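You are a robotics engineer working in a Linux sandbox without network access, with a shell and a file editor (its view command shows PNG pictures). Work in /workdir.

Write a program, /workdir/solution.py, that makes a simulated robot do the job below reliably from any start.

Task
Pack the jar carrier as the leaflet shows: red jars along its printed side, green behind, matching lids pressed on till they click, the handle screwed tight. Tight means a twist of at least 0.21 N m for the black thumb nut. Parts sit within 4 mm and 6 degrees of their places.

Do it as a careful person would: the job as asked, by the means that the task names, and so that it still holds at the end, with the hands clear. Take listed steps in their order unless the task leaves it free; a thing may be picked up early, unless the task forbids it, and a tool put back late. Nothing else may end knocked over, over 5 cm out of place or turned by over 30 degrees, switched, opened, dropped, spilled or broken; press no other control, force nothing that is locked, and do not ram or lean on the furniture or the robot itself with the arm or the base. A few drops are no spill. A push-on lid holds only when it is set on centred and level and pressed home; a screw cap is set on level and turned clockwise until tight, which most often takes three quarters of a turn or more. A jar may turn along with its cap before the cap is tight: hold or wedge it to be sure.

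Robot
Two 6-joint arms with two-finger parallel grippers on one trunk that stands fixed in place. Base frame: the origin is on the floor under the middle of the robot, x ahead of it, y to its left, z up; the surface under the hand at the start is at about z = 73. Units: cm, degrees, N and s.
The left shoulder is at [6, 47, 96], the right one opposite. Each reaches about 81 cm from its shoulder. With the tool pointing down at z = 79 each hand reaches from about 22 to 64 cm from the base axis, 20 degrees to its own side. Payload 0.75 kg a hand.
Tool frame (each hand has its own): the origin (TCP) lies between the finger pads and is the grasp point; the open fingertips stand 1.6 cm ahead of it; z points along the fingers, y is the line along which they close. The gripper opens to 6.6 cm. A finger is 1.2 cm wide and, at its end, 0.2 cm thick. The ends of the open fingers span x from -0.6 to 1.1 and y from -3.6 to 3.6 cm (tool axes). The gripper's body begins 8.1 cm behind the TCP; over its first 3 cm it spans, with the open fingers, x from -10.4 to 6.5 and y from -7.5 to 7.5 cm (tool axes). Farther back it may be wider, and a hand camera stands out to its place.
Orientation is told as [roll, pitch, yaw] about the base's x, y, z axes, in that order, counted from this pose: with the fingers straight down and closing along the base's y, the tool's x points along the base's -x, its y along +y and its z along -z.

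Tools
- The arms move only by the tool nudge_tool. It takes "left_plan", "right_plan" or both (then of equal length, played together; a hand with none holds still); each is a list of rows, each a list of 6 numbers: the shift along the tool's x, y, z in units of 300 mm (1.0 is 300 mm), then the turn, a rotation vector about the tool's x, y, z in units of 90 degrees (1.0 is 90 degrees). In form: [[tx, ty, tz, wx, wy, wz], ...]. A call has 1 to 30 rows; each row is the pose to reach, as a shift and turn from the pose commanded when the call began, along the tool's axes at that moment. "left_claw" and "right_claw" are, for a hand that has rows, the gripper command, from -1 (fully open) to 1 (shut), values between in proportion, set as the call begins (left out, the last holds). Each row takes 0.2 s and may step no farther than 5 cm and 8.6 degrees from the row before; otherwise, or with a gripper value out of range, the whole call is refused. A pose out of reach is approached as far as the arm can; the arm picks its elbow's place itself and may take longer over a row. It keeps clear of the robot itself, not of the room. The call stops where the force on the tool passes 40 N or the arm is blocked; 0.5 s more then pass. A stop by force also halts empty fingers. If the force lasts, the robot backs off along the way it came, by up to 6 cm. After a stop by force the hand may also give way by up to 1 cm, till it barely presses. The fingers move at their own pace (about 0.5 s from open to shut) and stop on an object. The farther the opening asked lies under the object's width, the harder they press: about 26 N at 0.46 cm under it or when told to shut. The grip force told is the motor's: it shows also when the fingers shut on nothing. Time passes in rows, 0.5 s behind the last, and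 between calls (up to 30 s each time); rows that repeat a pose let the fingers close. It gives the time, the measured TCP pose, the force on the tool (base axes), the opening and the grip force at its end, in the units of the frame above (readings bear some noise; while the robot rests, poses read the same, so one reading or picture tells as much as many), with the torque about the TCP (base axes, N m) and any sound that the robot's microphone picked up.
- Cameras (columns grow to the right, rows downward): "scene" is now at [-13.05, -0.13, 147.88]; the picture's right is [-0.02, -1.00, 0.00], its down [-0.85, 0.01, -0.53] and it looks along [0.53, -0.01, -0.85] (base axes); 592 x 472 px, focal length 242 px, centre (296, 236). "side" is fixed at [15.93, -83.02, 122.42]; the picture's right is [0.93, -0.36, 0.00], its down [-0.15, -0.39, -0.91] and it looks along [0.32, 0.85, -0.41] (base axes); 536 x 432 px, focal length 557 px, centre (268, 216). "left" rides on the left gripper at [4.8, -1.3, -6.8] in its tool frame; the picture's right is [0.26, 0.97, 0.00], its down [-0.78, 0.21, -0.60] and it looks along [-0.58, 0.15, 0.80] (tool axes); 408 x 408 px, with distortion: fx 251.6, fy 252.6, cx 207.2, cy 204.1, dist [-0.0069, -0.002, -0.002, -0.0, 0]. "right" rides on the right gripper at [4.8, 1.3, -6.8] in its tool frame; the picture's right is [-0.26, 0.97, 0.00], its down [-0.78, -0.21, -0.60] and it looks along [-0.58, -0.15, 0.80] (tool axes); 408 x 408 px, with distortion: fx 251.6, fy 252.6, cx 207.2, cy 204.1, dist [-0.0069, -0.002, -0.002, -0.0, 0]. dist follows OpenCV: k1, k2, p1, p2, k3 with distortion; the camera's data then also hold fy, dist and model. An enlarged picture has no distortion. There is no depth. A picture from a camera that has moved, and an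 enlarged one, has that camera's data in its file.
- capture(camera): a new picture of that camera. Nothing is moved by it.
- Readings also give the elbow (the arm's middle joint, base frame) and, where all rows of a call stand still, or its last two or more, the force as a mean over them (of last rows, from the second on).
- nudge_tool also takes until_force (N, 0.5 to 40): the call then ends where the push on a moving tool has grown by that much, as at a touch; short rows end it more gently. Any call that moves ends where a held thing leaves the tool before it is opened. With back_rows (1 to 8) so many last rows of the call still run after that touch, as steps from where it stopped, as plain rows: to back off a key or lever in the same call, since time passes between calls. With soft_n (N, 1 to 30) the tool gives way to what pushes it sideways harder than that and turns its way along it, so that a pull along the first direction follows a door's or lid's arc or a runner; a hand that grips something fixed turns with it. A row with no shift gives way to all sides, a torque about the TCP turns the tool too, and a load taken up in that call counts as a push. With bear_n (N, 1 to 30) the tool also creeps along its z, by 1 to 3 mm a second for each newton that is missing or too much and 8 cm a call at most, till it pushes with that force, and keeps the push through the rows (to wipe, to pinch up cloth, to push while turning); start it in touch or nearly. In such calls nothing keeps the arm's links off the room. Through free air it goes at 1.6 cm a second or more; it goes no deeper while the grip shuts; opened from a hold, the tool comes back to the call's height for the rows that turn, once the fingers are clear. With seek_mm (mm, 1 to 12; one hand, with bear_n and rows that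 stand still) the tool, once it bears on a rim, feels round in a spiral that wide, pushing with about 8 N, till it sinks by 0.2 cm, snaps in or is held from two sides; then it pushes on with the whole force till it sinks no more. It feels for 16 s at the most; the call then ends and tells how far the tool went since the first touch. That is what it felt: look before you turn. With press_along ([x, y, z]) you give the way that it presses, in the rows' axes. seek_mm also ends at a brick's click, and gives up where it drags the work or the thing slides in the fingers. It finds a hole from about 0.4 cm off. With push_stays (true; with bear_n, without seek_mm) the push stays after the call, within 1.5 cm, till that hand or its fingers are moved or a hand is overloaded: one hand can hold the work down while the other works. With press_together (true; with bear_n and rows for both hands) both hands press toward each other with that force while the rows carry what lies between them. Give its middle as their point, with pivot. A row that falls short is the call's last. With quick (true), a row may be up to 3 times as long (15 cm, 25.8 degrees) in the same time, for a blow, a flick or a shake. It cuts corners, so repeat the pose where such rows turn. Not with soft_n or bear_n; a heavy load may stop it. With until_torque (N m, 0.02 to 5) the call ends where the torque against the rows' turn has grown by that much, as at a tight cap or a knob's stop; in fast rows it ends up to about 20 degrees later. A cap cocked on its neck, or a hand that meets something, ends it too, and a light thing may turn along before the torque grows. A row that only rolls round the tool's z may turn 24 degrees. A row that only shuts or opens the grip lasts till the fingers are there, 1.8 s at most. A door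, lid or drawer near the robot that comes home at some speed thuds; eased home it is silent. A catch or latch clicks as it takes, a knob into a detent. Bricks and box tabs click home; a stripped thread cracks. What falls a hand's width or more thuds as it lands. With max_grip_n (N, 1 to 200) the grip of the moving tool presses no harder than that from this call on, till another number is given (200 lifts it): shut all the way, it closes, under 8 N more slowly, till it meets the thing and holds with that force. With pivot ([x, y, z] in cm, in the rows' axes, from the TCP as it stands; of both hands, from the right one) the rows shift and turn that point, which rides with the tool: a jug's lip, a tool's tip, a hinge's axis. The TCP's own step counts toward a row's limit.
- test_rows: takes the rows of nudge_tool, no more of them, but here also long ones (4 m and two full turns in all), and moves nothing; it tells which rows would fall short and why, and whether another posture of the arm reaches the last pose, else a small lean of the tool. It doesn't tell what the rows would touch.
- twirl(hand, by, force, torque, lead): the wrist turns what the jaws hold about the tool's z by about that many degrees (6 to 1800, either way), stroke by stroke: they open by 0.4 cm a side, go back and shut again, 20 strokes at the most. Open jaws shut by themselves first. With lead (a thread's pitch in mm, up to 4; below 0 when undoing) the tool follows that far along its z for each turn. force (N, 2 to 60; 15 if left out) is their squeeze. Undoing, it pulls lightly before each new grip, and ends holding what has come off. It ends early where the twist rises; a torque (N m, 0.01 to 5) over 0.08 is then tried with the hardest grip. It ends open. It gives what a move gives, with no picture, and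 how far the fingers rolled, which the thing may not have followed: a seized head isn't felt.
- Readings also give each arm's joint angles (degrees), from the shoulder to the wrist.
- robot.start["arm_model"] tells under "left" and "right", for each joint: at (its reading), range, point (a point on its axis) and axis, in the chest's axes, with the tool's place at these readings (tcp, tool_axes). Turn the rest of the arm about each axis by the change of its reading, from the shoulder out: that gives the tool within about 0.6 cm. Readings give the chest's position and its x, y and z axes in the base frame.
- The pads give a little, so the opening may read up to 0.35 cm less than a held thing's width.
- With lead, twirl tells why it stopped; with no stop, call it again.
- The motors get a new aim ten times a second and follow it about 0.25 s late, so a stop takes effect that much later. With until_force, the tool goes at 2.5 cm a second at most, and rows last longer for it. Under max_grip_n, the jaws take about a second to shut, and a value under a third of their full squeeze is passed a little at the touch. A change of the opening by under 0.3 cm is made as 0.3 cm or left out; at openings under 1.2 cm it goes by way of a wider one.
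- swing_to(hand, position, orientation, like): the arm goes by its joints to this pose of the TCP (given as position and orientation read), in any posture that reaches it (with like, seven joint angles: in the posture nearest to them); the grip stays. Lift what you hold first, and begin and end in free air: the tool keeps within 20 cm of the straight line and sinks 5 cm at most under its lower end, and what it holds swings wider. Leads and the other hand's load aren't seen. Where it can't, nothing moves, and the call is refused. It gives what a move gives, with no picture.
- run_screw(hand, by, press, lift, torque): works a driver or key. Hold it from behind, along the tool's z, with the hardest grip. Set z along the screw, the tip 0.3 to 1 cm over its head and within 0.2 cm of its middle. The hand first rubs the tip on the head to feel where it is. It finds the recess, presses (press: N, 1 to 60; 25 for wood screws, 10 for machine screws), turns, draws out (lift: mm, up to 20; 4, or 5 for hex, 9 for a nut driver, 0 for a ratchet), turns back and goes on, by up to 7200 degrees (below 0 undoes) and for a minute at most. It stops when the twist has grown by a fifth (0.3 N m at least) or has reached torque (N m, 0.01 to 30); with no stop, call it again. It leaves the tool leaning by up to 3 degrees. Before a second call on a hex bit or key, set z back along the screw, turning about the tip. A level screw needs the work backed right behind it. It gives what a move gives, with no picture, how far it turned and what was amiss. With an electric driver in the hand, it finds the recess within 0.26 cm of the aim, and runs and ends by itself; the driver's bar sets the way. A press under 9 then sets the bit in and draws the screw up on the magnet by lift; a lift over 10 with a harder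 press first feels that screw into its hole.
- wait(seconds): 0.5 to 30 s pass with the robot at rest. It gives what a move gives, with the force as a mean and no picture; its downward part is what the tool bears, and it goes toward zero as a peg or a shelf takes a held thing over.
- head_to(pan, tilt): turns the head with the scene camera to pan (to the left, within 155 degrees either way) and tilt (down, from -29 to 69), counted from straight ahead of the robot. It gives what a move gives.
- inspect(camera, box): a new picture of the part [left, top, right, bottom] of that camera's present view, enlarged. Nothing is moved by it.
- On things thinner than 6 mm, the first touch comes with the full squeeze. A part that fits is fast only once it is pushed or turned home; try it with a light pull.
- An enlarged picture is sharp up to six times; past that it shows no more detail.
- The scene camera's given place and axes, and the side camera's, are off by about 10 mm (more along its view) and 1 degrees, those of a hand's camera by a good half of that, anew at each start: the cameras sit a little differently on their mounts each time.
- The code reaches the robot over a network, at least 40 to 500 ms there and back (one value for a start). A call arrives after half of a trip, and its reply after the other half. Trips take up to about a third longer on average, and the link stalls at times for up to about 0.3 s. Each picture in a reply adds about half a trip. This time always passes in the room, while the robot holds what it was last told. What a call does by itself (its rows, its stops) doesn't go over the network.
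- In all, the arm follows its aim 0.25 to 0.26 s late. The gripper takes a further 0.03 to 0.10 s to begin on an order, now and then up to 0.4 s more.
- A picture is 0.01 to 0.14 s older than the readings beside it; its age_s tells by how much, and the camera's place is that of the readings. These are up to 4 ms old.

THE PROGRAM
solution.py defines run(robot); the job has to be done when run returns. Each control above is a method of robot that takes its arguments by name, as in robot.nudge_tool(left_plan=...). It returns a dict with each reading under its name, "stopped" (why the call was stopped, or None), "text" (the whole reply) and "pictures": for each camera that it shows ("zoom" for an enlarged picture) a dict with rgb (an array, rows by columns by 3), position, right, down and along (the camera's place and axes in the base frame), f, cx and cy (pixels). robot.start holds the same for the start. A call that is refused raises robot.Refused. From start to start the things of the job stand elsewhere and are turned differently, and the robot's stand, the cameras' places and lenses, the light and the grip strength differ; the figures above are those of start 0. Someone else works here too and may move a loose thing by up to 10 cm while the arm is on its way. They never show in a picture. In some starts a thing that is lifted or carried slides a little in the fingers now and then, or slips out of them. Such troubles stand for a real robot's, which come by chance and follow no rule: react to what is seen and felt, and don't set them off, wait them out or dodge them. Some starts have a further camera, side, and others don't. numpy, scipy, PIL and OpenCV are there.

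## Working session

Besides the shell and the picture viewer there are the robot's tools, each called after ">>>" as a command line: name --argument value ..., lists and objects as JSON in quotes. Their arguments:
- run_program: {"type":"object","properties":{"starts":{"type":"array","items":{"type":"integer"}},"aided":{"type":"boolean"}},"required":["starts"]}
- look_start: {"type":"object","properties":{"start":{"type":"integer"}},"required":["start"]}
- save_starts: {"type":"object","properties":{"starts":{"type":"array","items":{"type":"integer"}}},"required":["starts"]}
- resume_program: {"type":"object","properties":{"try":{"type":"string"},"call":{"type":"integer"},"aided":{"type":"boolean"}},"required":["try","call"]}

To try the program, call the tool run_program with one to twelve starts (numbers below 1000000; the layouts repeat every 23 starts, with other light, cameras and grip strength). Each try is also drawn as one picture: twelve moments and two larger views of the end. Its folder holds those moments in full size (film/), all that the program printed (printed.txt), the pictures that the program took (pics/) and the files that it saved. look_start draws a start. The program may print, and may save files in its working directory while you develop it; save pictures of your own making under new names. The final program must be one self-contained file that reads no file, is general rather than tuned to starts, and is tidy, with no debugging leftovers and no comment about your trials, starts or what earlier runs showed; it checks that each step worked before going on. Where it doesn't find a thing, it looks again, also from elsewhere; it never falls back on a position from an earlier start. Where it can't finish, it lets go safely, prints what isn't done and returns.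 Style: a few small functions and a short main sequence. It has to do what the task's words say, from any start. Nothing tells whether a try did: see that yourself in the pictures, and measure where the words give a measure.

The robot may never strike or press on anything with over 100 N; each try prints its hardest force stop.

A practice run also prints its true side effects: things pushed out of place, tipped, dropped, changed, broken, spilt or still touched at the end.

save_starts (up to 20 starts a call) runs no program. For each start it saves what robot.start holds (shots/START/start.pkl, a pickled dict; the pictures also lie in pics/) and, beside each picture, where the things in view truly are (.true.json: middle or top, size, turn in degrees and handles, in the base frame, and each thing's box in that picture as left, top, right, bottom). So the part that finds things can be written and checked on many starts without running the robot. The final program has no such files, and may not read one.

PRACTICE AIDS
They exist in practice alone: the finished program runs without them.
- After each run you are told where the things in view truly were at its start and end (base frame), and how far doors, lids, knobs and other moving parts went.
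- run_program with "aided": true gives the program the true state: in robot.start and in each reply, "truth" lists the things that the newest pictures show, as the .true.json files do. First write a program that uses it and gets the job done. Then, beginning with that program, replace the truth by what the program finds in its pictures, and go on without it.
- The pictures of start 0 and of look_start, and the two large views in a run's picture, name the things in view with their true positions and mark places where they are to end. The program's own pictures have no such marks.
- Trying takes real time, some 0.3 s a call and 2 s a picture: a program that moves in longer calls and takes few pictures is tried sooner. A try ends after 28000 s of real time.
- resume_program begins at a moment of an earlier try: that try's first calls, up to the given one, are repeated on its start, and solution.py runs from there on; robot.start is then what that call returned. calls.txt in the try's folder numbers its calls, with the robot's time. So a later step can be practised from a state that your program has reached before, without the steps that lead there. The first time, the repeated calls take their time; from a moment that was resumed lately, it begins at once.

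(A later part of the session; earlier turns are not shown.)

```bash
cd /workdir; cat src/a_geometry.py src/b_shapes.py
```

```text
"""Packs the jar carrier as its leaflet shows. Lengths are in cm, angles in degrees."""
import itertools

import cv2
import numpy as np
from scipy.spatial import ConvexHull
from scipy.spatial.transform import Rotation

TABLE = 73.0
SIDE = {"left": 1, "right": -1}
inv = np.linalg.inv
norm = np.linalg.norm


# ---------------------------------------------------------------- frames

def frame(position=(0, 0, 0), rotation=np.eye(3)):
    pose = np.eye(4)
    pose[:3, 3], pose[:3, :3] = position, rotation
    return pose


def shift(x=0.0, y=0.0, z=0.0):
    return frame((x, y, z))


def turn(axis, angle):
    i, j = {"x": (1, 2), "y": (2, 0), "z": (0, 1)}[axis]
    c, s = np.cos(np.radians(angle)), np.sin(np.radians(angle))
    pose = np.eye(4)
    pose[[i, i, j, j], [i, j, i, j]] = c, -s, s, c
    return pose


def standing(x, y, yaw=0.0, z=TABLE):
    return shift(x, y, z) @ turn("z", yaw)


def yaw_of(pose):
    return np.degrees(np.arctan2(pose[1, 0], pose[0, 0]))


def tilt_of(pose):
    return np.degrees(np.arccos(np.clip(pose[2, 2], -1, 1)))


def twist(vector):
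    """The pose for a shift and a rotation vector in radians."""
    return frame(vector[:3], cv2.Rodrigues(np.asarray(vector[3:], float))[0])


def untwist(pose):
    return np.r_[pose[:3, 3], Rotation.from_matrix(pose[:3, :3]).as_rotvec()]


def adjoint(pose):
    """Carries a small twist from the axes of `pose` into those of its parent."""
    rotation, matrix = pose[:3, :3], np.zeros((6, 6))
    matrix[:3, :3] = matrix[3:, 3:] = rotation
    matrix[:3, 3:] = np.cross(pose[:3, 3], rotation.T).T
    return matrix


def apply(pose, points):
    """Moves points by one pose, or by each of a stack of poses."""
    moved = np.asarray(points) @ np.swapaxes(pose[..., :3, :3], -1, -2)
    return moved + (pose[:3, 3] if pose.ndim == 2 else pose[..., None, :3, 3])


def spread(cm, degrees):
    """The covariance of a small twist with these deviations along and about the axes."""
    return np.diag(np.r_[np.broadcast_to(cm, 3), np.radians(np.broadcast_to(degrees, 3))] ** 2)


# ---------------------------------------------------------------- arm kinematics

UPPER_ARM, FOREARM, WRIST = 30.594, 30.0, 20.0
JOINT_AXES = "zyyxyx"
LINKS = (0, UPPER_ARM, FOREARM, 0, 0, WRIST)
DOWN = turn("y", 180)


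def shoulder(hand):
    return np.array([6.0, 47.0 * SIDE[hand], 96.0])


def tool_at(position, orientation):
    return frame(position, Rotation.from_euler("xyz", orientation, degrees=True).as_matrix()) @ DOWN


def joint_frames(hand, joints):
    """The frame of each joint, and last that of the tool."""
    pose, frames = frame(shoulder(hand)), []
    for axis, angle, link in zip(JOINT_AXES, joints, LINKS):
        frames.append(pose @ turn(axis, angle))
        pose = frames[-1] @ shift(link)
    return frames + [pose @ turn("y", 90)]


def wrist_reach(hand, tool):
    """From the shoulder to the wrist's centre, for one tool pose or a stack of them."""
    return tool[..., :3, 3] - WRIST * tool[..., :3, 2] - shoulder(hand)


def joints_for(hand, tool):
    wrist = wrist_reach(hand, tool)
    length = norm(wrist)
    elbow = np.arccos(np.clip((length ** 2 - UPPER_ARM ** 2 - FOREARM ** 2) / (2 * UPPER_ARM * FOREARM), -1, 1))
    lift = np.arcsin(wrist[2] / length) + np.arctan2(FOREARM * np.sin(elbow), UPPER_ARM + FOREARM * np.cos(elbow))
    arm = np.degrees([np.arctan2(wrist[1], wrist[0]), -lift, elbow])
    rest = turn("y", -arm[1] - arm[2]) @ turn("z", -arm[0]) @ tool @ turn("y", -90)
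    return np.r_[arm, Rotation.from_matrix(rest[:3, :3]).as_euler("XYX", degrees=True)]


# ---------------------------------------------------------------- shapes

def ring(radius, z, count, x=0.0, y=0.0):
    """Points round a level circle, each with its tangent."""
    angle = np.arange(count) * 2 * np.pi / count
    c, s = np.cos(angle), np.sin(angle)
    return np.c_[x + radius * c, y + radius * s, z + 0 * c, -s, c, 0 * c]


def line(start, end, step=0.5):
    """Points along a straight edge, each with its tangent."""
    start, along = np.array(start, float), np.subtract(end, start)
    count = max(2, int(norm(along) / step))
    share = (np.arange(count)[:, None] + 0.5) / count
    return np.c_[start + share * along, np.tile(along / norm(along), (count, 1))]


class Solid:
    """A convex solid. A round one keeps its axis and radius as `tube`."""

    def __init__(self, corners, edges=None, tube=None):
        self.corners, self.edges, self.tube = np.array(corners, float), edges, tube
        self.planes = np.unique(ConvexHull(self.corners).equations.round(5), axis=0)

    def holds(self, points):
        return (points @ self.planes[:, :3].T + self.planes[:, 3]).max(1) < 0

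    def hides(self, eye, points):
        height = points @ self.planes[:, :3].T + self.planes[:, 3] + 0.02
        rate = (eye - points) @ self.planes[:, :3].T
        cut = -height / np.where(np.abs(rate) < 1e-9, 1e-9, rate)
        return np.where(rate < -1e-9, cut, 0).max(1).clip(0) < np.where(rate >= -1e-9, cut, 1).min(1).clip(None, 1)


def block(x, y, z):
    corners = np.array(list(itertools.product(x, y, z)), float)
    pairs = [(i, i | bit) for i in range(8) for bit in (1, 2, 4) if not i & bit]
    return Solid(corners, np.vstack([line(corners[i], corners[j]) for i, j in pairs]))


def rod(radius, z, y=0.0, rims=None):
    corners = np.vstack([ring(radius, level, 16, y=y)[:, :3] for level in z])
    edges = [ring(radius, level, int(12 + 12 * radius), y=y) for level in (z if rims is None else rims)]
    return Solid(corners, np.vstack([np.zeros((0, 6))] + edges), (y, radius, *z))


class Shape:
    """Solids, the edges that they show, and spots on top where their paint is tested."""

    def __init__(self, solids, paint, spots, marks=()):
        self.solids, self.paint, self.spots = solids, paint, np.array(spots, float)[:, :3]
        self.corners = np.vstack([solid.corners for solid in solids])
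        self.height = self.corners[:, 2].max()
        self.round = all(solid.tube for solid in solids)
        edges = [s.edges if s.tube else s.edges[self.creased(s.edges)] for s in solids]
        self.edges = np.vstack(edges + list(marks))

    def rims(self):
        """The edges of blocks that lie on the whole's convex hull, each with the normals of its two faces,
        ordered so that the edge's normal in a picture points outward when the first one faces the camera."""
        hull, rims = ConvexHull(self.corners).equations, []
        for solid in (solid for solid in self.solids if not solid.tube):
            for edge in solid.edges[self.creased(solid.edges)]:
                if (hull[:, :3] @ edge[:3] + hull[:, 3]).max() > -0.01:
                    first, second = solid.planes[np.abs(solid.planes @ np.r_[edge[:3], 1]) < 1e-3, :3]
                    rims.append(np.r_[edge[:3], np.cross(first, second), first, second])
        return np.array(rims)

    def creased(self, edges):
        """False where two blocks meet flush."""
        probes = np.array(list(itertools.product((-0.03, 0.03), repeat=3)))
        filled = sum(np.any([s.holds(edges[:, :3] + probe) for s in self.solids], 0) for probe in probes)
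        return filled % 4 != 0

    def outline(self, eye):
        """The edges, with the flanks of round parts as they lie when seen from `eye`."""
        edges = [self.edges]
        for y, radius, low, high in (solid.tube for solid in self.solids if solid.tube):
            toward = np.arctan2(eye[1] - y, eye[0])
            half = np.arccos(radius / max(np.hypot(eye[0], eye[1] - y), radius))
            for angle in (toward - half, toward + half) if half > 0.2 else ():
                u, v = radius * np.cos(angle), y + radius * np.sin(angle)
                edges.append(line((u, v, low), (u, v, high), 0.35))
        return np.vstack(edges)


FLOOR, WALL_TOP, POST_TOP, STUD_TOP, STUD_Y = 0.6, 4.5, 11.8, 14.95, 10.55
CELL_X, CELL_Y, DIVIDER_HEIGHT, JAR_TOP = 3.3, 6.6, 3.6, 6.55


def carrier_shape():
    solids = [block((-7.15, 7.15), (-11.45, 11.45), (0, FLOOR))]
    for s in (-1, 1):
        solids += [block((6.35 * s, 7.15 * s), (-11.45, 11.45), (FLOOR, WALL_TOP)),
                   block((-6.35, 6.35), (9.65 * s, 11.45 * s), (FLOOR, WALL_TOP)),
                   block((-1.1, 1.1), (9.65 * s, 11.45 * s), (WALL_TOP, POST_TOP)),
                   rod(0.4, (POST_TOP, STUD_TOP), y=STUD_Y * s, rims=())]
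    return Shape(solids, "wood", [(x, y, 2) for x in (-6, 0, 6) for y in (-10.5, -5, 0, 5, 10.5)])


def divider_shape(half, notches, notch_z):
    marks = [line((x, y + side, notch_z[0]), (x, y + side, notch_z[1]), 0.3)
             for x in (-0.25, 0.25) for y in notches for side in (-0.3, 0.3)]
    spots = [(0, y, z) for y in np.linspace(1 - half, half - 1, 6) for z in (2.2, 3.2)]
    return Shape([block((-0.25, 0.25), (-half, half), (0, DIVIDER_HEIGHT))], "wood", spots, marks)


RACK_SLOTS = (-3.5, 0.0, 3.5)
SHAPES = {
    "carrier": carrier_shape(),
    "long divider": divider_shape(9.55, (-CELL_X, CELL_X), (1.8, 3.0)),
    "short divider": divider_shape(6.25, (0,), (0.6, 1.8)),
    "rack": Shape([block((-4.75, 4.75), (-5, 5), (0, 1.4))], "wood",
                  [(x, y, 1.4) for x in (-4, -1.7, 1.7, 4) for y in (-4, 0, 4)]),
    "handle": Shape([block((-1.1, 1.1), (-12, 12), (0, 1.6))], "wood", line((0, -12, 1.3), (0, 12, 1.3), 2),
                    [ring(0.45, 1.6, 14, y=y) for y in (-STUD_Y, STUD_Y)]),
    "jar": Shape([rod(2.5, (0.2, 5.0), rims=(0.2, 1.5, 4.6)), rod(2.22, (5.0, JAR_TOP), rims=(JAR_TOP,))],
                 "pale", ring(1.4, JAR_TOP, 8)),
    "lid": Shape([rod(2.6, (0, 1.4))], "bright", ring(1.8, 1.4, 8)),
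    "nut": Shape([rod(1.47, (0.6, 1.8)), rod(1.0, (0, 0.6), rims=(0,))], "black", ring(0.9, 1.8, 8),
                 [ring(0.33, 1.8, 10)]),
}
RACKED = [(kind, shift(x, 0, 0.6)) for kind, x in zip(("short divider", "short divider", "long divider"), RACK_SLOTS)]
FULL_RACK = Shape(SHAPES["rack"].solids + [block(*(np.sort(apply(place, SHAPES[kind].corners), 0)[[0, -1]].T))
                                           for kind, place in RACKED], "wood",
                  np.vstack([apply(place, SHAPES[kind].spots[1::2]) for kind, place in RACKED]))
LABEL = ring(2.5, 4.3, 24)[:, :3]

TIP, PAD_X = 1.6, 0.15
FINGER = np.array([(0.634, 0, TIP), (0.634, 0.217, TIP), (-0.333, 0.217, TIP), (-0.333, 0, TIP),
                   (2.45, 0.544, -4), (1.768, 2.638, -4), (-1.768, 2.638, -4), (-2.319, 0.544, -4)])


def finger_corners(width, side):
    return (FINGER + (0, width / 2, 0)) * (1, side, 1)


def box_corners(x, y, z):
    return np.array(list(itertools.product(x, y, z)), float)


def gripper_hulls(hand, width):
    """The corners of the gripper's convex parts in the tool's frame, the two fingers first."""
    camera_y = -1.3 * SIDE[hand]
    return [finger_corners(width, -1), finger_corners(width, 1),
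            box_corners((-2.6, 2.8), (-width / 2 - 2.7, -width / 2 - 0.5), (-8.1, -4)),
            box_corners((-2.6, 2.8), (width / 2 + 0.5, width / 2 + 2.7), (-8.1, -4)),
            box_corners((-2.3, 2.3), (-7.6, 7.6), (-11.5, -8.1)),
            box_corners((-3.8, 3.8), (-4, 4), (-11.5, -8.1)),
            box_corners((3.8, 6.6), (camera_y - 1.1, camera_y + 1.1), (-9.4, -6.6)),
            box_corners((-10.5, -2.5), (-2.4, 2.4), (-14, -8.5)),
            box_corners((-3.3, 3.3), (-3.3, 3.3), (-23, -11.5))]


LINK_HULL = box_corners((-4, 33), (-3.7, 3.7), (-3.7, 5))
```

```bash
cd /workdir; cat src/c_vision.py
```

```text
# ---------------------------------------------------------------- what is believed about poses

class Belief:
    """One Gaussian over the small pose errors of all cameras, joints and things."""

    def __init__(self):
        self.mean, self.cov = np.zeros(0), np.zeros((0, 0))

    def new_slot(self):
        self.mean, self.cov = np.pad(self.mean, (0, 6)), np.pad(self.cov, (0, 6))
        return slice(len(self.mean) - 6, len(self.mean))


class Node:
    """A frame that lies at `base` in its parent's frame, give or take an error that is estimated."""

    def __init__(self, belief, parent, base, doubt):
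        self.belief, self.slot = belief, belief.new_slot()
        self.attach(parent, base, doubt)

    def attach(self, parent, base, doubt):
        self.parent, self.base = parent, base
        self.fade(0.0, doubt)

    def put(self, pose, doubt, parent=None):
        self.attach(parent, pose if parent is None else inv(parent.pose) @ pose, doubt)

    def fade(self, keep, doubt):
        """Keeps only that share of what is known of the error, and adds fresh doubt."""
        self.belief.mean[self.slot] *= keep
        self.belief.cov[self.slot] *= keep
        self.belief.cov[:, self.slot] *= keep
        self.belief.cov[self.slot, self.slot] += doubt

    @property
    def local(self):
        return self.base @ twist(self.belief.mean[self.slot])

    @property
    def pose(self):
        return self.local if self.parent is None else self.parent.pose @ self.local

    def chain(self):
        return [self] if self.parent is None else self.parent.chain() + [self]

    def jacobian(self):
        matrix, pose = np.zeros((6, len(self.belief.mean))), np.eye(4)
        for node in self.chain():
            pose = pose @ node.local
            matrix[:, node.slot] = adjoint(pose)
        return matrix

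    def relative_jacobian(self, other):
        """How the errors move this node against the other one, in this node's axes."""
        return adjoint(inv(self.pose)) @ (self.jacobian() - other.jacobian())


class Thing(Node):
    """A part of the job. `place` is its pose in the carrier once it is packed."""

    def __init__(self, belief, kind):
        super().__init__(belief, None, np.eye(4), np.zeros((6, 6)))
        self.kind, self.shape = kind, SHAPES[kind]
        self.redness, self.lost, self.packed = 0.0, False, False

    @property
    def colour(self):
        return "" if self.kind not in ("jar", "lid") else "red" if self.redness > 0 else "green"

    def __repr__(self):
        return f"{self.colour} {self.kind}".strip()


def on_table(cm, degrees):
    return spread((cm, cm, 0.01), (0.02, 0.02, degrees))


# ---------------------------------------------------------------- pictures

def ramp(value, low, high):
    return np.clip((value - low) / (high - low), 0, 1)


def thinned(rows, count):
    return rows[np.linspace(0, len(rows) - 1, min(count, len(rows))).astype(int)]


def camera_pose(picture):
    axes = np.array([picture["right"], picture["down"], picture["along"]]).T
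    return frame(picture["position"], Rotation.from_matrix(axes).as_matrix())


class View:
    """An undistorted picture. `free` is false where the robot or the picture's border is in the way."""

    def __init__(self, picture, camera):
        self.camera, self.f, self.rgb = camera, picture["f"], picture["rgb"]
        self.centre = np.array([picture["cx"], picture["cy"]]) - 0.5
        if "dist" in picture:
            lens, ideal = (np.array([[self.f, 0, self.centre[0]], [0, fy, self.centre[1]], [0, 0, 1]])
                           for fy in (picture["fy"], self.f))
            maps = cv2.initUndistortRectifyMap(lens, np.array(picture["dist"]), None, ideal,
                                               self.rgb.shape[1::-1], cv2.CV_32FC1)
            self.rgb = cv2.remap(self.rgb, *maps, cv2.INTER_CUBIC, borderMode=cv2.BORDER_REPLICATE)
        self.image = np.log(cv2.GaussianBlur(self.rgb.astype(np.float32), (0, 0), 0.6) + 25)
        self.free = np.pad(np.ones(np.subtract(self.rgb.shape[:2], 8), bool), 4)
        self.ridges, self.paints = None, None

    def pixels(self, seen):
        """Projects points that are given in the camera's frame."""
        return self.f * seen[..., :2] / np.maximum(seen[..., 2:], 0.01) + self.centre

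    def project(self, points):
        return self.pixels(apply(inv(self.camera.pose), points))

    def at(self, layer, pixels):
        index = np.rint(pixels).astype(int)
        return layer[index[..., 1].clip(0, layer.shape[0] - 1), index[..., 0].clip(0, layer.shape[1] - 1)]

    def cover(self, hulls, margin):
        """A mask of the convex hulls of these sets of corners, widened by so many cm."""
        mask = np.zeros(self.free.shape, np.uint8)
        for seen in (apply(inv(self.camera.pose), corners) for corners in hulls):
            if seen[:, 2].min() > 1:
                outline = cv2.convexHull(self.pixels(seen).astype(np.int32))
                cv2.fillConvexPoly(mask, outline, 1)
                cv2.polylines(mask, [outline], True, 1, int(2 * margin * self.f / seen[:, 2].max()) + 1)
        return mask > 0

    def trace(self, relative, edges):
        """Edge points in the camera's frame, and the edges' normals in the picture."""
        seen = apply(relative, edges[:, :3])
        along = edges[:, 3:6] @ np.swapaxes(relative[..., :3, :3], -1, -2)
        tangent = along[..., :2] * seen[..., 2:] - seen[..., :2] * along[..., 2:]
        return seen, tangent[..., ::-1] * (-1, 1) / (norm(tangent, axis=-1, keepdims=True) + 1e-9)

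    def nearest_edges(self, pixels, normals, window):
        """How far along each normal the picture shows an edge, and how clearly (0 to 1)."""
        across, along = np.arange(-window - 1.5, window + 1.51, 0.5), np.linspace(-2.5, 2.5, 5)
        strip = (pixels[:, None, None] + normals[:, None, None] * across[:, None, None]
                 + (normals[:, ::-1] * (1, -1))[:, None, None] * along[:, None]).astype(np.float32)
        profile = cv2.remap(self.image, strip.reshape(len(pixels), -1, 2), None, cv2.INTER_LINEAR,
                            borderMode=cv2.BORDER_REPLICATE).reshape(len(pixels), len(across), 5, 3).mean(2)
        slope = norm(profile[:, 2:] - profile[:, :-2], axis=2)
        before, here, after, across = slope[:, :-2], slope[:, 1:-1], slope[:, 2:], across[2:-2]
        peak = (here >= before) & (here > after) & (here > 0.025)
        merit = peak * np.minimum(here, 0.25) * np.exp(-0.85 * (across / window) ** 2)
        best = np.arange(len(pixels)), merit.argmax(1)
        fraction = (before - after)[best] / np.minimum((before - 2 * here + after)[best], -1e-6)
        return across[best[1]] + 0.25 * fraction.clip(-1, 1), peak[best] * np.minimum(here[best] / 0.08, 1)

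    def edge_scores(self, relatives, edges, count=120):
        """How well the edges meet the picture's, for each of many poses in the camera's frame."""
        if self.ridges is None:
            dx, dy = (cv2.Sobel(self.image, cv2.CV_32F, *order) / 8 for order in ((1, 0), (0, 1)))
            total = np.sqrt((dx ** 2 + dy ** 2).sum(2)) + 1e-4
            slopes = (norm(dx * np.cos(a) + dy * np.sin(a), axis=2) for a in np.arange(12) * np.pi / 12)
            layers = ((np.tanh(slope / 0.1) * (slope / total) ** 8).astype(np.float32) for slope in slopes)
            self.ridges = np.dstack([(cv2.GaussianBlur(layer, (0, 0), 2) - cv2.GaussianBlur(layer, (0, 0), 6))
                                     * self.free for layer in layers])
        edges, scores = thinned(edges, count), []
        for chunk in np.array_split(relatives, len(relatives) // 1500 + 1):
            seen, normals = self.trace(chunk, edges)
            index = np.rint(self.pixels(seen)).astype(int).clip(0, np.subtract(self.free.shape[::-1], 1))
            slant = np.rint(np.arctan2(normals[..., 1], normals[..., 0]) * 12 / np.pi).astype(int) % 12
            scores.append(self.ridges[index[..., 1], index[..., 0], slant].mean(1))
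        return np.concatenate(scores)

    def learn_paints(self, bare):
        """Grades every pixel by its colour against the table's, which shows at the pixels `bare`."""
        light = np.log(cv2.GaussianBlur(self.rgb.astype(np.float32), (0, 0), 0.8) + 6)
        red, green, blue = np.moveaxis(light - np.median(self.at(light, bare), axis=0), 2, 0)
        warmth, tint = red - blue, red - green - 0.6 * (green - blue)
        paints = {"red": ramp(red - green, 0.3, 0.5), "warmth": warmth.clip(-0.45, 0.6),
                  "green": ramp(green - red, 0.35, 0.55) * ramp(green - blue, -0.3, -0.15)}
        grey = ramp(-warmth, 0.05, 0.18) * (1 - paints["green"])
        paints.update(bright=paints["red"] + paints["green"], pale=grey * ramp(green, -0.15, 0.15),
                      black=grey * ramp(-green, -0.1, 0.15))
        paints["table"] = (ramp(-np.abs(tint), -0.16, -0.11) * ramp(-np.abs(warmth), -0.6, -0.5)
                           * (1 - ramp(-warmth, 0.1, 0.2) * ramp(green, 0.2, 0.35)))
        self.paints = paints

    def warm_rims(self, relatives, edges, gap):
        """For each pose, the share of the outline that is warmer in hue inside than outside."""
        warmth, scores = cv2.GaussianBlur(self.paints["warmth"], (0, 0), gap / 2), []
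        for chunk in np.array_split(relatives, len(relatives) // 2000 + 1):
            seen, normals = self.trace(chunk, edges)
            facing = [(edges[:, k:k + 3] @ np.swapaxes(chunk[:, :3, :3], 1, 2) * seen).sum(2) < 0 for k in (6, 9)]
            outward = facing[0].astype(int) - facing[1]
            pixels, step = self.pixels(seen), gap * normals * outward[..., None]
            rise = ramp(self.at(warmth, pixels - step) - self.at(warmth, pixels + step), 0.02, 0.09)
            scores.append((rise * self.at(self.free, pixels)).sum(1) / np.abs(outward).sum(1).clip(1))
        return np.concatenate(scores)


class Sight:
    """Edges of one body that a view should show, and how well it does."""

    def __init__(self, view, node, edges, share=1.0):
        self.view, self.node, self.edges, self.share, self.support = view, node, edges, share, 0.0

    def measure(self, pose, window):
        """The normal equations for a small twist of the body, in its own axes."""
        relative = inv(self.view.camera.pose) @ pose
        seen, normals = self.view.trace(relative, self.edges)
        offsets, clearness = self.view.nearest_edges(self.view.pixels(seen), normals, window)
        self.support = np.mean(np.minimum(2 * clearness, 1) * (np.abs(offsets) < 1.0))
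        scale = self.view.f / seen[:, 2:]
        pull = np.c_[normals, -(normals * seen[:, :2]).sum(1) / seen[:, 2]] * scale @ relative[:3, :3]
        rows = np.c_[pull, np.cross(self.edges[:, :3], pull)]
        weighted = rows * (0.8 * clearness / (1 + (offsets / (0.3 * window)) ** 2))[:, None]
        return weighted.T @ rows, weighted.T @ offsets

    def refine(self, pose, doubt, windows=(5, 4, 3, 2, 2)):
        """Fits this body alone, with the camera as it is believed to be."""
        error = np.zeros(6)
        for window in windows:
            matrix, vector = self.measure(pose @ twist(error), window)
            error = np.linalg.solve(np.eye(6) + doubt @ matrix, doubt @ (vector + matrix @ error))
        self.measure(pose @ twist(error), 2)
        return pose @ twist(error)


MODEL_DOUBT = spread(0.015, 0.1)


def fit_sights(belief, sights, prior, windows):
    """Moves the belief's mean to fit all sights at once. Gives the covariance that results."""
    size = len(prior)
    for window in windows:
        total, pull = np.zeros((size, size)), np.zeros(size)
        for sight in sights:
            matrix, vector = sight.measure(sight.node.pose, window)
            moves = sight.node.relative_jacobian(sight.view.camera)
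            soften = moves.T @ inv(np.eye(6) + matrix @ MODEL_DOUBT)
            total += soften @ matrix @ moves
            pull += soften @ vector
        cov = np.linalg.solve(np.eye(size) + belief.cov @ total, belief.cov)
        belief.mean = prior + cov @ (pull + total @ (belief.mean - prior))
    return (cov + cov.T) / 2


def steer(node, other, change):
    """Changes the belief's mean as little as may be, so that `node` makes this twist against `other`."""
    moves = node.relative_jacobian(other)
    gain = node.belief.cov @ moves.T
    node.belief.mean = node.belief.mean + gain @ np.linalg.solve(moves @ gain + spread(0.02, 0.02), change)


def steps(reach, step):
    count = int(reach / step + 0.5)
    return np.arange(-count, count + 1) * step


def twists(*axes):
    """The poses for all combinations of values along and about the six axes (cm, degrees)."""
    grid = np.stack(np.meshgrid(*axes, indexing="ij"), -1).reshape(-1, 6)
    poses = np.tile(np.eye(4), (len(grid), 1, 1))
    poses[:, :3, 3], poses[:, :3, :3] = grid[:, :3], Rotation.from_rotvec(grid[:, 3:], degrees=True).as_matrix()
    return poses
```

```bash
cd /workdir; cat src/d_world.py dev/lib.py dev/t_detect.py dev/par.sh dev/base1.py
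```

```text
# ---------------------------------------------------------------- the things on the table

COUNTS = {"carrier": 1, "jar": 6, "lid": 6, "rack": 1, "long divider": 1, "short divider": 2, "handle": 1, "nut": 2}
GOOD_SUPPORT = {"carrier": 0.35, "rack": 0.2, "jar": 0.35, "lid": 0.4, "nut": 0.4}
BARE_GUESS = np.array([(x, y, TABLE) for x in range(36, 68) for y in range(-34, 35)], float)


class Hand:
    """What is believed about one arm: its joints, its tool and its camera."""

    def __init__(self, belief, name, start):
        self.name, self.joints, parent = name, [], None
        for degrees in (0.8, 0.8, 0.8, 1.5, 1.5, 2.5):
            parent = Node(belief, parent, np.eye(4), np.zeros((6, 6)))
            about = [degrees if axis == JOINT_AXES[len(self.joints)] else 0.05 for axis in "xyz"]
            parent.fade(0.0, spread(0.04, about))
            self.joints.append(parent)
        self.tool = Node(belief, parent, shift(WRIST) @ turn("y", 90), SLACK)
        self.read = tool_at(start[name + "_position"], start[name + "_orientation"])
        mount = inv(self.read) @ camera_pose(start["pictures"][name])
        self.camera = Node(belief, self.tool, mount, spread((0.45, 0.45, 0.7), 0.5))
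        self.take(start)

    def take(self, reply):
        """Follows the readings in a reply."""
        read = tool_at(reply[self.name + "_position"], reply[self.name + "_orientation"])
        moved = untwist(inv(self.read) @ read)
        keep = np.exp(-norm(moved[:3]) / 25 - norm(moved[3:]) / 1.5 - 0.01 * moved.any())
        self.tool.fade(keep, (1 - keep ** 2) * SLACK)
        self.read, self.width = read, reply[self.name + "_gripper_width"]
        self.angles = joints_for(self.name, read)
        for node, axis, angle, link in zip(self.joints, JOINT_AXES, self.angles, (0,) + LINKS):
            node.base = (frame(shoulder(self.name)) if node.parent is None else shift(link)) @ turn(axis, angle)

    def hulls(self, camera):
        """The parts of this arm that may stand in a camera's way."""
        hulls = [apply(self.tool.pose, corners) for corners in gripper_hulls(self.name, self.width)]
        return hulls[:4] if camera is self.camera else hulls + [apply(j.pose, LINK_HULL) for j in self.joints[1:3]]

    def calibrate_mount(self, view):
        """Finds where the camera sits on the gripper from the outline of the empty fingers."""
        edges = []
        for corners in (finger_corners(self.width, side) for side in (-1, 1)):
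            edges += [line(corners[i], corners[i] + 0.7 * (corners[i + 4] - corners[i]), 0.15) for i in (1, 3)]
            edges.append(line(corners[0], corners[3], 0.15)[1:-1])
        edges = np.vstack(edges)
        shifts = twists(steps(1.6, 0.08), steps(1.6, 0.08), steps(2.4, 0.24), 0, 0, 0)
        best = shifts[view.edge_scores(inv(self.camera.local @ shifts), edges, 70).argmax()]
        belief, prior = self.camera.belief, self.camera.belief.mean.copy()
        belief.mean[self.camera.slot] += untwist(best)
        sight = Sight(view, self.tool, edges[view.at(view.free, view.project(apply(self.tool.pose, edges[:, :3])))])
        cov = fit_sights(belief, [sight], prior, (8, 6, 4, 3, 2, 2, 1.5))
        belief.mean, belief.cov = (belief.mean, cov) if sight.support > 0.7 else (prior, belief.cov)
        return sight.support > 0.7


SLACK = spread(0.06, 0.12)


class World:
    """Finds the things in pictures and keeps track of them."""

    def __init__(self, start):
        self.belief, self.things = Belief(), []
        self.scene = Node(self.belief, None, camera_pose(start["pictures"]["scene"]), spread((0.8, 0.8, 1.3), 0.8))
        self.hands = {name: Hand(self.belief, name, start) for name in SIDE}

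    def known(self, kind=None):
        return [thing for thing in self.things if not thing.lost and kind in (None, thing.kind)]

    @property
    def carrier(self):
        return next(thing for thing in self.things if thing.kind == "carrier")

    def mask_robot(self, view):
        for hand in self.hands.values():
            view.free &= ~view.cover(hand.hulls(view.camera), 0.15 if view.camera is hand.camera else 0.5)

    def explained(self, view, but=None, margin=0.2):
        """A mask of the pixels that known things account for."""
        return view.cover([apply(pose, solid.corners) for shape, pose in self.bodies(but) for solid in shape.solids],
                          margin)

    def paints(self, view):
        if view.paints is None:
            bare = view.project(BARE_GUESS)
            clear = view.at(view.free & ~self.explained(view), bare)
            view.learn_paints(bare[clear] if clear.sum() > 10 else np.argwhere(view.free)[::50, ::-1])
        return view.paints

    def paint(self, view, name, points):
        return view.at(self.paints(view)[name], view.project(points))

    def visible(self, view, points, others):
        """Which of these points the camera sees past the (shape, pose) pairs."""
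        camera = view.camera.pose
        seen = apply(inv(camera), points)
        shown = view.at(view.free, view.pixels(seen)) & (seen[:, 2] > 2) & (points[:, 2] > TABLE - 0.1)
        for shape, pose in others:
            local, eye = apply(inv(pose), points[shown]), apply(inv(pose), camera[:3, 3])
            rays = (local - eye) / norm(local - eye, axis=1, keepdims=True)
            if shown.any() and norm(np.cross(rays, eye), axis=1).min() < norm(shape.corners, axis=1).max():
                shown[shown] = ~np.any([solid.hides(eye, local) for solid in shape.solids], 0)
        return shown

    def bodies(self, but=None):
        return [(thing.shape, thing.pose) for thing in self.known() if thing is not but]

    def sight(self, view, node, shape, pose, others):
        """The edges that the view should show of a shape at this pose, or None if they are too few."""
        edges = shape.outline(apply(inv(pose), view.camera.pose[:3, 3]))
        shown = self.visible(view, apply(pose, edges[:, :3]), others + [(shape, pose)])
        return Sight(view, node, edges[shown], shown.mean()) if shown.sum() >= 14 else None

    def sights(self, view):
        bodies = dict(zip(self.known(), self.bodies()))
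        sights = (self.sight(view, thing, *body, [b for t, b in bodies.items() if t is not thing])
                  for thing, body in bodies.items())
        return [sight for sight in sights if sight]

    def aim(self, view):
        """Searches the camera's turn, where that is too uncertain for edges to be matched at once."""
        moves = view.camera.relative_jacobian(self.carrier)
        variance = np.diag(moves @ self.belief.cov @ moves.T)
        distance = (view.camera.pose[2, 3] - TABLE) * 1.3
        sway, roll = np.degrees(np.sqrt([variance[3:5].max() + variance[:2].max() / distance ** 2, variance[5]]))
        step = np.degrees(2.5 / view.f)
        sights = [s for s in self.sights(view) if view.camera.parent not in s.node.chain()] if sway > step else []
        if sights:
            edges = np.vstack([np.c_[apply(s.node.pose, s.edges[:, :3]), s.edges[:, 3:] @ s.node.pose[:3, :3].T]
                               for s in sights])
            pans = steps(min(3 * sway, 20 * step), step)
            turns = twists(0, 0, 0, pans, pans, steps(2.5 * roll, 1.2))
            best = turns[view.edge_scores(inv(view.camera.pose @ turns), edges, 300).argmax()]
            steer(view.camera, self.carrier, untwist(best))
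        return bool(sights)

    def update(self, views):
        """Fits the belief to these views. Gives the support for each thing that they should show well."""
        prior = self.belief.mean.copy()
        if any([self.aim(view) for view in views]):
            fit_sights(self.belief, [s for view in views for s in self.sights(view)], prior, (8, 8, 6, 6, 5))
        sights = [s for view in views for s in self.sights(view)]
        fit_sights(self.belief, sights, prior, (5, 4, 3, 2))
        good = [s for s in sights if s.support > 0.75 * GOOD_SUPPORT.get(s.node.kind, 0.35)]
        self.belief.cov = fit_sights(self.belief, good, prior, (2, 2))
        support = {}
        for sight in sights:
            if sight in good:
                self.note_colour(sight.view, sight.node)
            if sight.share > 0.2:
                support[sight.node] = max(support.get(sight.node, 0), sight.support)
        return support

    def note_colour(self, view, thing):
        if thing.kind in ("jar", "lid"):
            points = apply(thing.pose, LABEL if thing.kind == "jar" else thing.shape.spots)
            points = points[self.visible(view, points, self.bodies())]
            thing.redness += np.sum(self.paint(view, "red", points) - self.paint(view, "green", points))

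    def overlaps(self, shape, poses, but):
        """Which of these poses put the shape where a known thing is."""
        spots = apply(poses, shape.spots)[..., :2]
        taken = np.zeros(len(poses), bool)
        for other, pose in self.bodies(but):
            if other is not SHAPES["rack"] or shape.round:
                planes = ConvexHull(apply(pose, other.corners)[:, :2]).equations
                taken |= ((spots @ planes[:, :2].T + planes[:, 2]).max(-1) < 0.1).any(1)
        return taken

    def best_fits(self, view, shape, poses, doubt, thing=None, tries=6):
        """The best distinct fits, as (support, pose), of a shape among these poses."""
        poses = poses[np.argsort(-view.edge_scores(inv(view.camera.pose) @ poses, shape.edges))[:3000]]
        fits, others = [], self.bodies(thing)
        while len(poses) and tries:
            sight = self.sight(view, None, shape, poses[0], others)
            if sight and sight.share > 0.12:
                pose = sight.refine(poses[0], doubt)
                fits.append((sight.support, pose))
            ends = apply(poses, shape.corners[[0, -1]])
            poses, tries = poses[norm(ends - ends[0], axis=2).max(1) > (2 if shape.round else 1)], tries - 1
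        return sorted(fits, key=lambda fit: -fit[0])

    def likely_poses(self, view, shape, z):
        """Poses all over the table where the shape's paint shows and no known thing stands."""
        step, paints = 0.35 if shape.round else 0.9, self.paints(view)
        scale = view.f / norm(view.camera.pose[:3, 3] - (50, 0, TABLE))
        grid = twists(np.arange(31, 80, step), np.arange(-48, 48, step), z, 0, 0, 0)
        pixels = view.project(grid[:, :3, 3])
        grid = grid[view.at(view.free, pixels) & (view.at(cv2.blur(paints["table"], (int(9 * scale),) * 2), pixels) > 0.1)]
        if shape.round:
            poses = grid[self.paint(view, shape.paint, apply(grid, shape.spots)).mean(1) > 0.6]
            return poses[~self.overlaps(shape, poses, None)]
        rims, to_camera = shape.rims(), inv(view.camera.pose)
        grid = grid[~self.overlaps(SHAPES["nut"], grid, None)]
        poses = np.vstack([grid @ turn("z", yaw) for yaw in np.arange(-90, 90, 5)])
        poses = poses[np.argsort(-view.warm_rims(to_camera @ poses, thinned(rims, 40), 0.7 * scale))[:2000]]
        poses = poses[~self.overlaps(shape, poses, None)][:300]
        poses = (poses[:, None] @ twists((-0.3, 0, 0.3), (-0.3, 0, 0.3), 0, 0, 0, (-1.7, 0, 1.7))).reshape(-1, 4, 4)
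        return poses[np.argsort(-view.warm_rims(to_camera @ poses, thinned(rims, 100), 0.3 * scale))[:1500]]

    def stands_out(self, view, shape, pose):
        """From 0 to 1: whether the shape there covers pixels of its own and has bare table around it."""
        hulls, unexplained = [apply(pose, solid.corners) for solid in shape.solids], ~self.explained(view)
        body = view.cover(hulls, 0) & view.free
        halo = view.cover(hulls, 1.0) & ~view.cover(hulls, 0.3) & view.free & unexplained
        if not body.any() or not halo.any():
            return 0.0
        merit = ramp(unexplained[body].mean(), 0.15, 0.4) * ramp(self.paints(view)["table"][halo].mean(), 0, 0.4)
        if shape.round:
            return merit
        return merit * ramp(view.warm_rims(inv(view.camera.pose) @ pose[None], shape.rims(), 2.5)[0], 0.2, 0.7)

    def discover(self, views, shape, z=TABLE, count=1):
        """Looks all over the table for a shape. Gives (merit, pose) of the likeliest places, the best first."""
        doubt = on_table(0.5, 0 if shape.round else 3)
        found = [(support * self.stands_out(view, shape, pose), pose) for view in views for support, pose in
                 self.best_fits(view, shape, self.likely_poses(view, shape, z), doubt, tries=2 * count + 8)]
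        return sorted(found, key=lambda fit: -fit[0])

    def admit(self, kind, pose, doubt, parent=None):
        lost = [thing for thing in self.things if thing.lost and thing.kind == kind]
        thing = lost[0] if lost else Thing(self.belief, kind)
        self.things += [] if lost else [thing]
        thing.put(pose, doubt, parent)
        thing.lost, thing.packed, thing.redness = False, False, 0.0
        return thing

import sys,pickle,glob,time,os
for f in sorted(glob.glob('/workdir/src/[a-y]_*.py')): exec(compile(open(f).read(),f,'exec'))
np.set_printoptions(suppress=True,linewidth=200,precision=3)
exec(open('dev/lib.py').read())
def overlay(view,w,scale=1):
    im=cv2.resize(view.rgb,None,fx=scale,fy=scale,interpolation=cv2.INTER_CUBIC); im[~cv2.resize(view.free.astype(np.uint8),None,fx=scale,fy=scale).astype(bool)]//=2
    for s in w.sights(view):
        for p in view.project(apply(s.node.pose,s.edges[:,:3])): cv2.circle(im,tuple(np.round(((p+.5)*scale-.5)*16).astype(int)),10,(0,255,255),-1,cv2.LINE_AA,4)
    return im
def pv(v): return np.hstack([(255*np.dstack([v.paints[k] for k in ks])).clip(0,255).astype(np.uint8) for ks in(('warmth','table','pale'),)])
if __name__=='__main__':
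  for n in map(int,sys.argv[1:]):
    L=pickle.load(open(glob.glob(f'runs/00[78]_start{n}/log.pkl')[0],'rb')); w=World(L['start']); t0=time.time()
    E=[e for e in L['log'] if e['tag'] in('half','all')]; w.scene.base=camera_pose(E[0]['pic'])
    for h in w.hands.values(): h.take(E[0]['read'])
    V=[View(e['pic'],w.scene) for e in E]
    for v in V: w.mask_robot(v)
    print(n,end=' ')
    for kind in ('carrier','jar','lid','rack','handle','nut'):
        sh=FULL_RACK if kind=='rack' else SHAPES[kind]
        f=w.discover(V[:2] if sh.round else V[2:],sh,count=COUNTS[kind]); out=[]; k=0
        for s,p in f:
            if w.overlaps(sh,p[None],None)[0]: continue
            if k<COUNTS[kind]: w.admit(kind,p,on_table(3,0 if sh.round else 5)); out.append(f'{s:.2f}')
            elif k<COUNTS[kind]+1: out.append(f'|{s:.2f}@{p[0,3]:.0f},{p[1,3]:.0f}')
            if k==0 and kind=='rack':
                for kd,pl in RACKED: w.admit(kd,p@pl,on_table(.2,1),w.things[-1] if w.things[-1].kind=='rack' else w.things[-1].parent)
            k+=1
        print(kind[:5],*out,end='; ')
    T=[t['centre'][:2] for t in L['start']['truth']]; P=np.array([t.pose[:2,3] for t in w.things]); D=np.array([P[norm(P-t,axis=1).argmin()]-t for t in T])
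    print('off',np.median(D,0),'worst',norm(D-np.median(D,0),axis=1).max().round(2),round(time.time()-t0,1),'s')
    cv2.imwrite(f'/tmp/det{n}.png',np.hstack([overlay(V[2],w)[120:380],pv(V[2])[120:380]])[...,::-1])
#!/bin/bash
# usage: par.sh script  -> runs on starts 0-19 in two halves
export OMP_NUM_THREADS=1 OPENBLAS_NUM_THREADS=1
python3 $1 0 1 2 3 4 5 6 7 8 9 > /tmp/o1 2>&1 &
python3 $1 10 11 12 13 14 15 16 17 18 19 > /tmp/o2 2>&1; wait; cat /tmp/o1 /tmp/o2 | sed 's/\b0\././g'
import numpy as np, pickle
from scipy.spatial.transform import Rotation as Rot
np.set_printoptions(suppress=True,linewidth=200)
R0=np.diag([-1.,1,-1]); inv=np.linalg.inv
def T(p=(0,0,0),R=np.eye(3)):
    M=np.eye(4); M[:3,3]=p; M[:3,:3]=R; return M
def rot(ax,a): return T(R=Rot.from_euler(ax,a,degrees=True).as_matrix())
def pose(p,o): return T(p,Rot.from_euler('xyz',o,degrees=True).as_matrix()@R0)
SH={'left':np.array([6,47,96.]),'right':np.array([6,-47,96.])}; L1,L2,L3=30.594,30.,20.
def fk(h,q): return T(SH[h])@rot('z',q[0])@rot('y',q[1])@T([L1,0,0])@rot('y',q[2])@T([L2,0,0])@rot('x',q[3])@rot('y',q[4])@rot('x',q[5])@T([L3,0,0])@rot('y',90)
def ik(h,M):
    w=M[:3,3]-L3*M[:3,2]-SH[h]; d=np.linalg.norm(w)
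    b=np.arccos(np.clip((d*d-L1*L1-L2*L2)/(2*L1*L2),-1,1))
    q=np.degrees([np.arctan2(w[1],w[0]),-np.arcsin(w[2]/d)-np.arctan2(L2*np.sin(b),L1+L2*np.cos(b)),b])
    R=(rot('z',q[0])@rot('y',q[1]+q[2]))[:3,:3].T@(M@rot('y',-90))[:3,:3]
    return np.r_[q,Rot.from_matrix(R).as_euler('XYX',degrees=True)]
def row(A,B):
    D=inv(A)@B; return list(np.r_[D[:3,3]/30,Rot.from_matrix(D[:3,:3]).as_rotvec(degrees=True)/90])
class B:
    def __init__(s,robot):
        s.r=robot; s.last=robot.start; s.log=[]; s.steps=[]; s.cmd={h:s.read(h) for h in SH}
    def read(s,h): return pose(s.last[h+'_position'],s.last[h+'_orientation'])
    def swing(s,h,p,o):
        s.last=s.r.swing_to(hand=h,position=p,orientation=o); s.cmd[h]=pose(p,o)
    def to(s,h,M,hold=0,step=4.,**k):
        r=np.array(row(s.cmd[h],M)); n=int(np.ceil(max(1e-6,np.linalg.norm(r[:3])*30/step,np.linalg.norm(r[3:])*90/7.5)))
        rows=[list(r*(i+1)/n) for i in range(n)]; rows+=rows[-1:]*hold
        s.last=s.r.nudge_tool(**{h+'_plan':rows},**k); s.cmd[h]=M
        s.steps.append(dict(h=h,qc=ik(h,M),q=ik(h,s.read(h)),t=s.last['time'],F=s.last[h+'_contact_force'],Tq=s.last[h+'_wrist_torque'],hold=hold))
    def pic(s,cam,box=None,tag=''):
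        r=s.r.capture(camera=cam) if box is None else s.r.inspect(camera=cam,box=box)
        P=r['pictures'][cam if box is None else 'zoom']
        s.log.append(dict(cam=cam,box=box,tag=tag,pic=P,truth=r.get('truth'),read={k:v for k,v in s.last.items() if k not in('pictures','text')}))
        return P
    def save(s): pickle.dump(dict(log=s.log,steps=s.steps,start={k:v for k,v in s.r.start.items()}),open('log.pkl','wb'))
    def show(s,h,t=''):
        L=s.last; print(t,L['time'],L[h+'_position'],L[h+'_orientation'],L[h+'_contact_force'],L[h+'_gripper_width'],L[h+'_grasp_force'],L['stopped'])
```

View /workdir/start0/pics/000_scene.png

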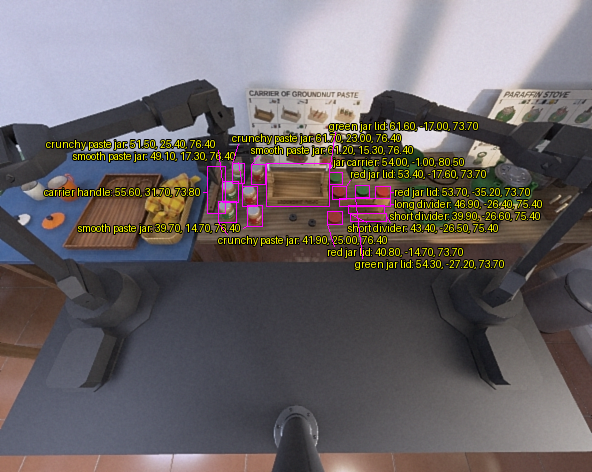

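```bash
cd /workdir; time dev/par.sh dev/t_detect.py
```

```text
0 carri .74; jar .87 .87 .82 .73 .70 .70 |.43@66,16; lid 1.00 1.00 .99 .97 .96 .95 |.67@74,-3; rack .61 |.38@44,-27; handl .94; nut .98 .98 |.55@45,-42; off [-.233 -.611] worst .79 6.8 s
1 carri .77; jar .89 .88 .88 .87 .85 .57 |.51@71,-12; lid 1.00 1.00 1.00 .99 .99 .99 |.46@52,-44; rack .79 |.15@73,-10; handl .96; nut .98 .97 |.59@66,-35; off [-.887 -.612] worst .54 6.8 s
2 carri .70; jar .91 .89 .88 .87 .67 .66 |.49@65,20; lid .84 .81 .80 .78 .73 .73 |.50@60,-39; rack .79 |.16@71,-10; handl .92; nut .87 .85 |.61@70,2; off [-2.633  2.316] worst 3.96 6.7 s
3 carri .82; jar .91 .91 .90 .89 .86 .79 |.54@73,-27; lid 1.00 1.00 1.00 .99 .99 .97 |.51@73,-8; rack .87 |.27@72,-25; handl .94; nut .95 .95 |.54@72,-11; off [-.989 -.968] worst .67 6.9 s
4 carri .84; jar .90 .89 .89 .86 .86 .60 |.53@71,-30; lid 1.00 1.00 1.00 .99 .97 .95 |.59@74,1; rack .89 |.22@73,-17; handl .95; nut .98 .95 |.51@73,32; off [-1.174 -1.526] worst 3.0 7.0 s
5 carri .72; jar .79 .66 .65 .64 .64 .53 |.48@68,-10; lid .93 .86 .84 .81 .79 .78 |.51@77,-10; rack .63 |.22@80,-10; handl .94 |.52@75,-45; nut .98 .97 |.69@77,-30; off [1.699 .784] worst 1.96 7.1 s
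6 carri .58; jar .81 .80 .75 .74 .70 .64 |.59@70,17; lid 1.00 1.00 .99 .99 .91 .89 |.66@78,4; rack .79 |.31@77,-14; handl .92 |.21@51,43; nut 1.00 .97 |.59@77,0; off [3.028 .463] worst 3.47 6.8 s
7 carri .83; jar .93 .90 .88 .87 .72 .70 |.49@71,-0; lid .99 .97 .97 .97 .96 .93 |.72@72,5; rack .86 |.16@51,46; handl .90 |.42@74,-36; nut .98 .90 |.58@71,3; off [-1.206 -2.068] worst 3.05 6.9 s
8 carri .58 |.09@76,-39; jar .86 .83 .78 .71 .66 .54 |.44@69,3; lid .86 .82 .82 .74 .74 .66 |.52@78,-11; rack .60 |.51@46,-37; handl .92; nut .97 .95 |.51@78,-11; off [ 2.029 -.801] worst 3.52 7.0 s
9 carri .60; jar .77 .70 .68 .66 .61 .54 |.42@63,-5; lid 1.00 .99 .99 .99 .99 .97 |.57@79,-3; rack .64 |.20@77,-5; handl .85 |.58@79,-27; nut .98 .98 |.57@60,-44; off [2.517 .583] worst 4.15 7.1 s
10 carri .64; jar .91 .89 .86 .86 .83 .82 |.44@62,14; lid 1.00 .99 .99 .97 .97 .93 |.52@73,-20; rack .75 |.19@71,-17; handl .84; nut .90 .85 |.61@71,-2; off [-2.584 -.654] worst 3.55 6.7 s
11 carri .81; jar .89 .89 .86 .85 .80 .78 |.57@76,-4; lid 1.00 .99 .99 .97 .97 .97 |.59@41,-36; rack .70 |.55@40,-15; handl .91 |.41@68,-45; nut .98 .92 |.64@58,-40; off [-.373 -.32 ] worst .56 6.7 s
12 carri .60; jar .68 .68 .68 .66 .65 .63 |.54@65,-13; lid .87 .87 .86 .85 .81 .80 |.46@73,-12; rack .65 |.17@76,-10; handl .84 |.36@69,-48; nut .84 .77 |.60@66,-48; off [1.715 .303] worst 1.34 6.9 s
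13 carri .76; jar .91 .88 .88 .84 .80 .74 |.55@62,-9; lid 1.00 1.00 .99 .99 .99 .96 |.53@70,-3; rack .84 |.21@73,-6; handl .84 |.45@68,-46; nut .89 .85 |.61@62,-44; off [-1.115 -1.181] worst 1.05 7.0 s
14 carri .76; jar .93 .90 .89 .86 .85 .84 |.59@71,-0; lid .99 .99 .99 .99 .97 .97 |.56@74,1; rack .63 |.47@44,-24; handl .95; nut .98 .95 |.61@50,-40; off [-.712  .532] worst .43 7.1 s
15 carri .70; jar .75 .74 .68 .65 .64 .63 |.56@72,26; lid .88 .81 .81 .79 .77 .77 |.66@78,11; rack .75 |.16@77,-7; handl .87 |.59@56,39; nut .98 .97 |.53@69,-48; off [ 2.424 -1.567] worst 1.43 7.1 s
16 carri .62; jar .75 .72 .71 .67 .65 .55 |.55@41,26; lid .80 .76 .71 .70 .67 .46 |.46@53,-47; rack .62 |.52@41,-22; handl .88 |.55@65,-15; nut .91 .84 |.55@67,35; off [-1.404  1.703] worst 8.01 6.5 s
17 carri .83; jar .91 .87 .84 .83 .76 .53 |.51@74,-21; lid 1.00 1.00 .99 .99 .97 .95 |.45@44,-43; rack .68 |.14@71,-18; handl .93 |.16@47,43; nut 1.00 .98 |.53@50,36; off [-2.333  1.098] worst 3.7 7.1 s
18 carri .82; jar .93 .88 .75 .74 .61 .54 |.54@77,-21; lid 1.00 1.00 1.00 .99 .99 .96 |.50@76,-1; rack .56 |.14@75,-17; handl .93; nut .97 .95 |.65@74,-4; off [ .6   -2.179] worst .71 7.1 s
19 carri .78; jar .92 .86 .81 .73 .59 .57 |.52@65,21; lid 1.00 .99 .99 .97 .96 .96 |.74@73,9; rack .82 |.70@41,-27; handl .93 |.18@41,44; nut .98 .95 |.63@63,16; off [-.589  2.411] worst .81 7.0 s
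real	1m10.544s
user	2m18.306s
sys	0m0.561s
```

```bash
cd /workdir; cat dev/mont.py; python3 - <<'E'
import cv2,numpy as np
ims=[cv2.imread(f'/tmp/det{n}.png') for n in (4,7,9,16)]
print(ims[0].shape)
ims=[i[:,:i.shape[1]//2] for i in ims]
cv2.imwrite('/tmp/m.png',np.vstack(ims))
E
```

```text
import sys
from PIL import Image, ImageDraw
def mont(files, out, cols=3, scale=1.0):
    ims=[Image.open(f).convert('RGB') for f in files]
    ims=[i.resize((int(i.width*scale),int(i.height*scale)),Image.LANCZOS) for i in ims]
    w=max(i.width for i in ims); h=max(i.height for i in ims)
    rows=(len(ims)+cols-1)//cols
    W=Image.new('RGB',(w*min(cols,len(ims)),h*rows))
    for j,(im,f) in enumerate(zip(ims,files)):
        ImageDraw.Draw(im).text((2,2),f.split('/')[-1][:-4],fill=(255,255,0))
        W.paste(im,((j%cols)*w,(j//cols)*h))
    W.save(out)
if __name__=='__main__':
    mont(sys.argv[4:],sys.argv[1],int(sys.argv[2]),float(sys.argv[3]))
(260, 1184, 3)
```

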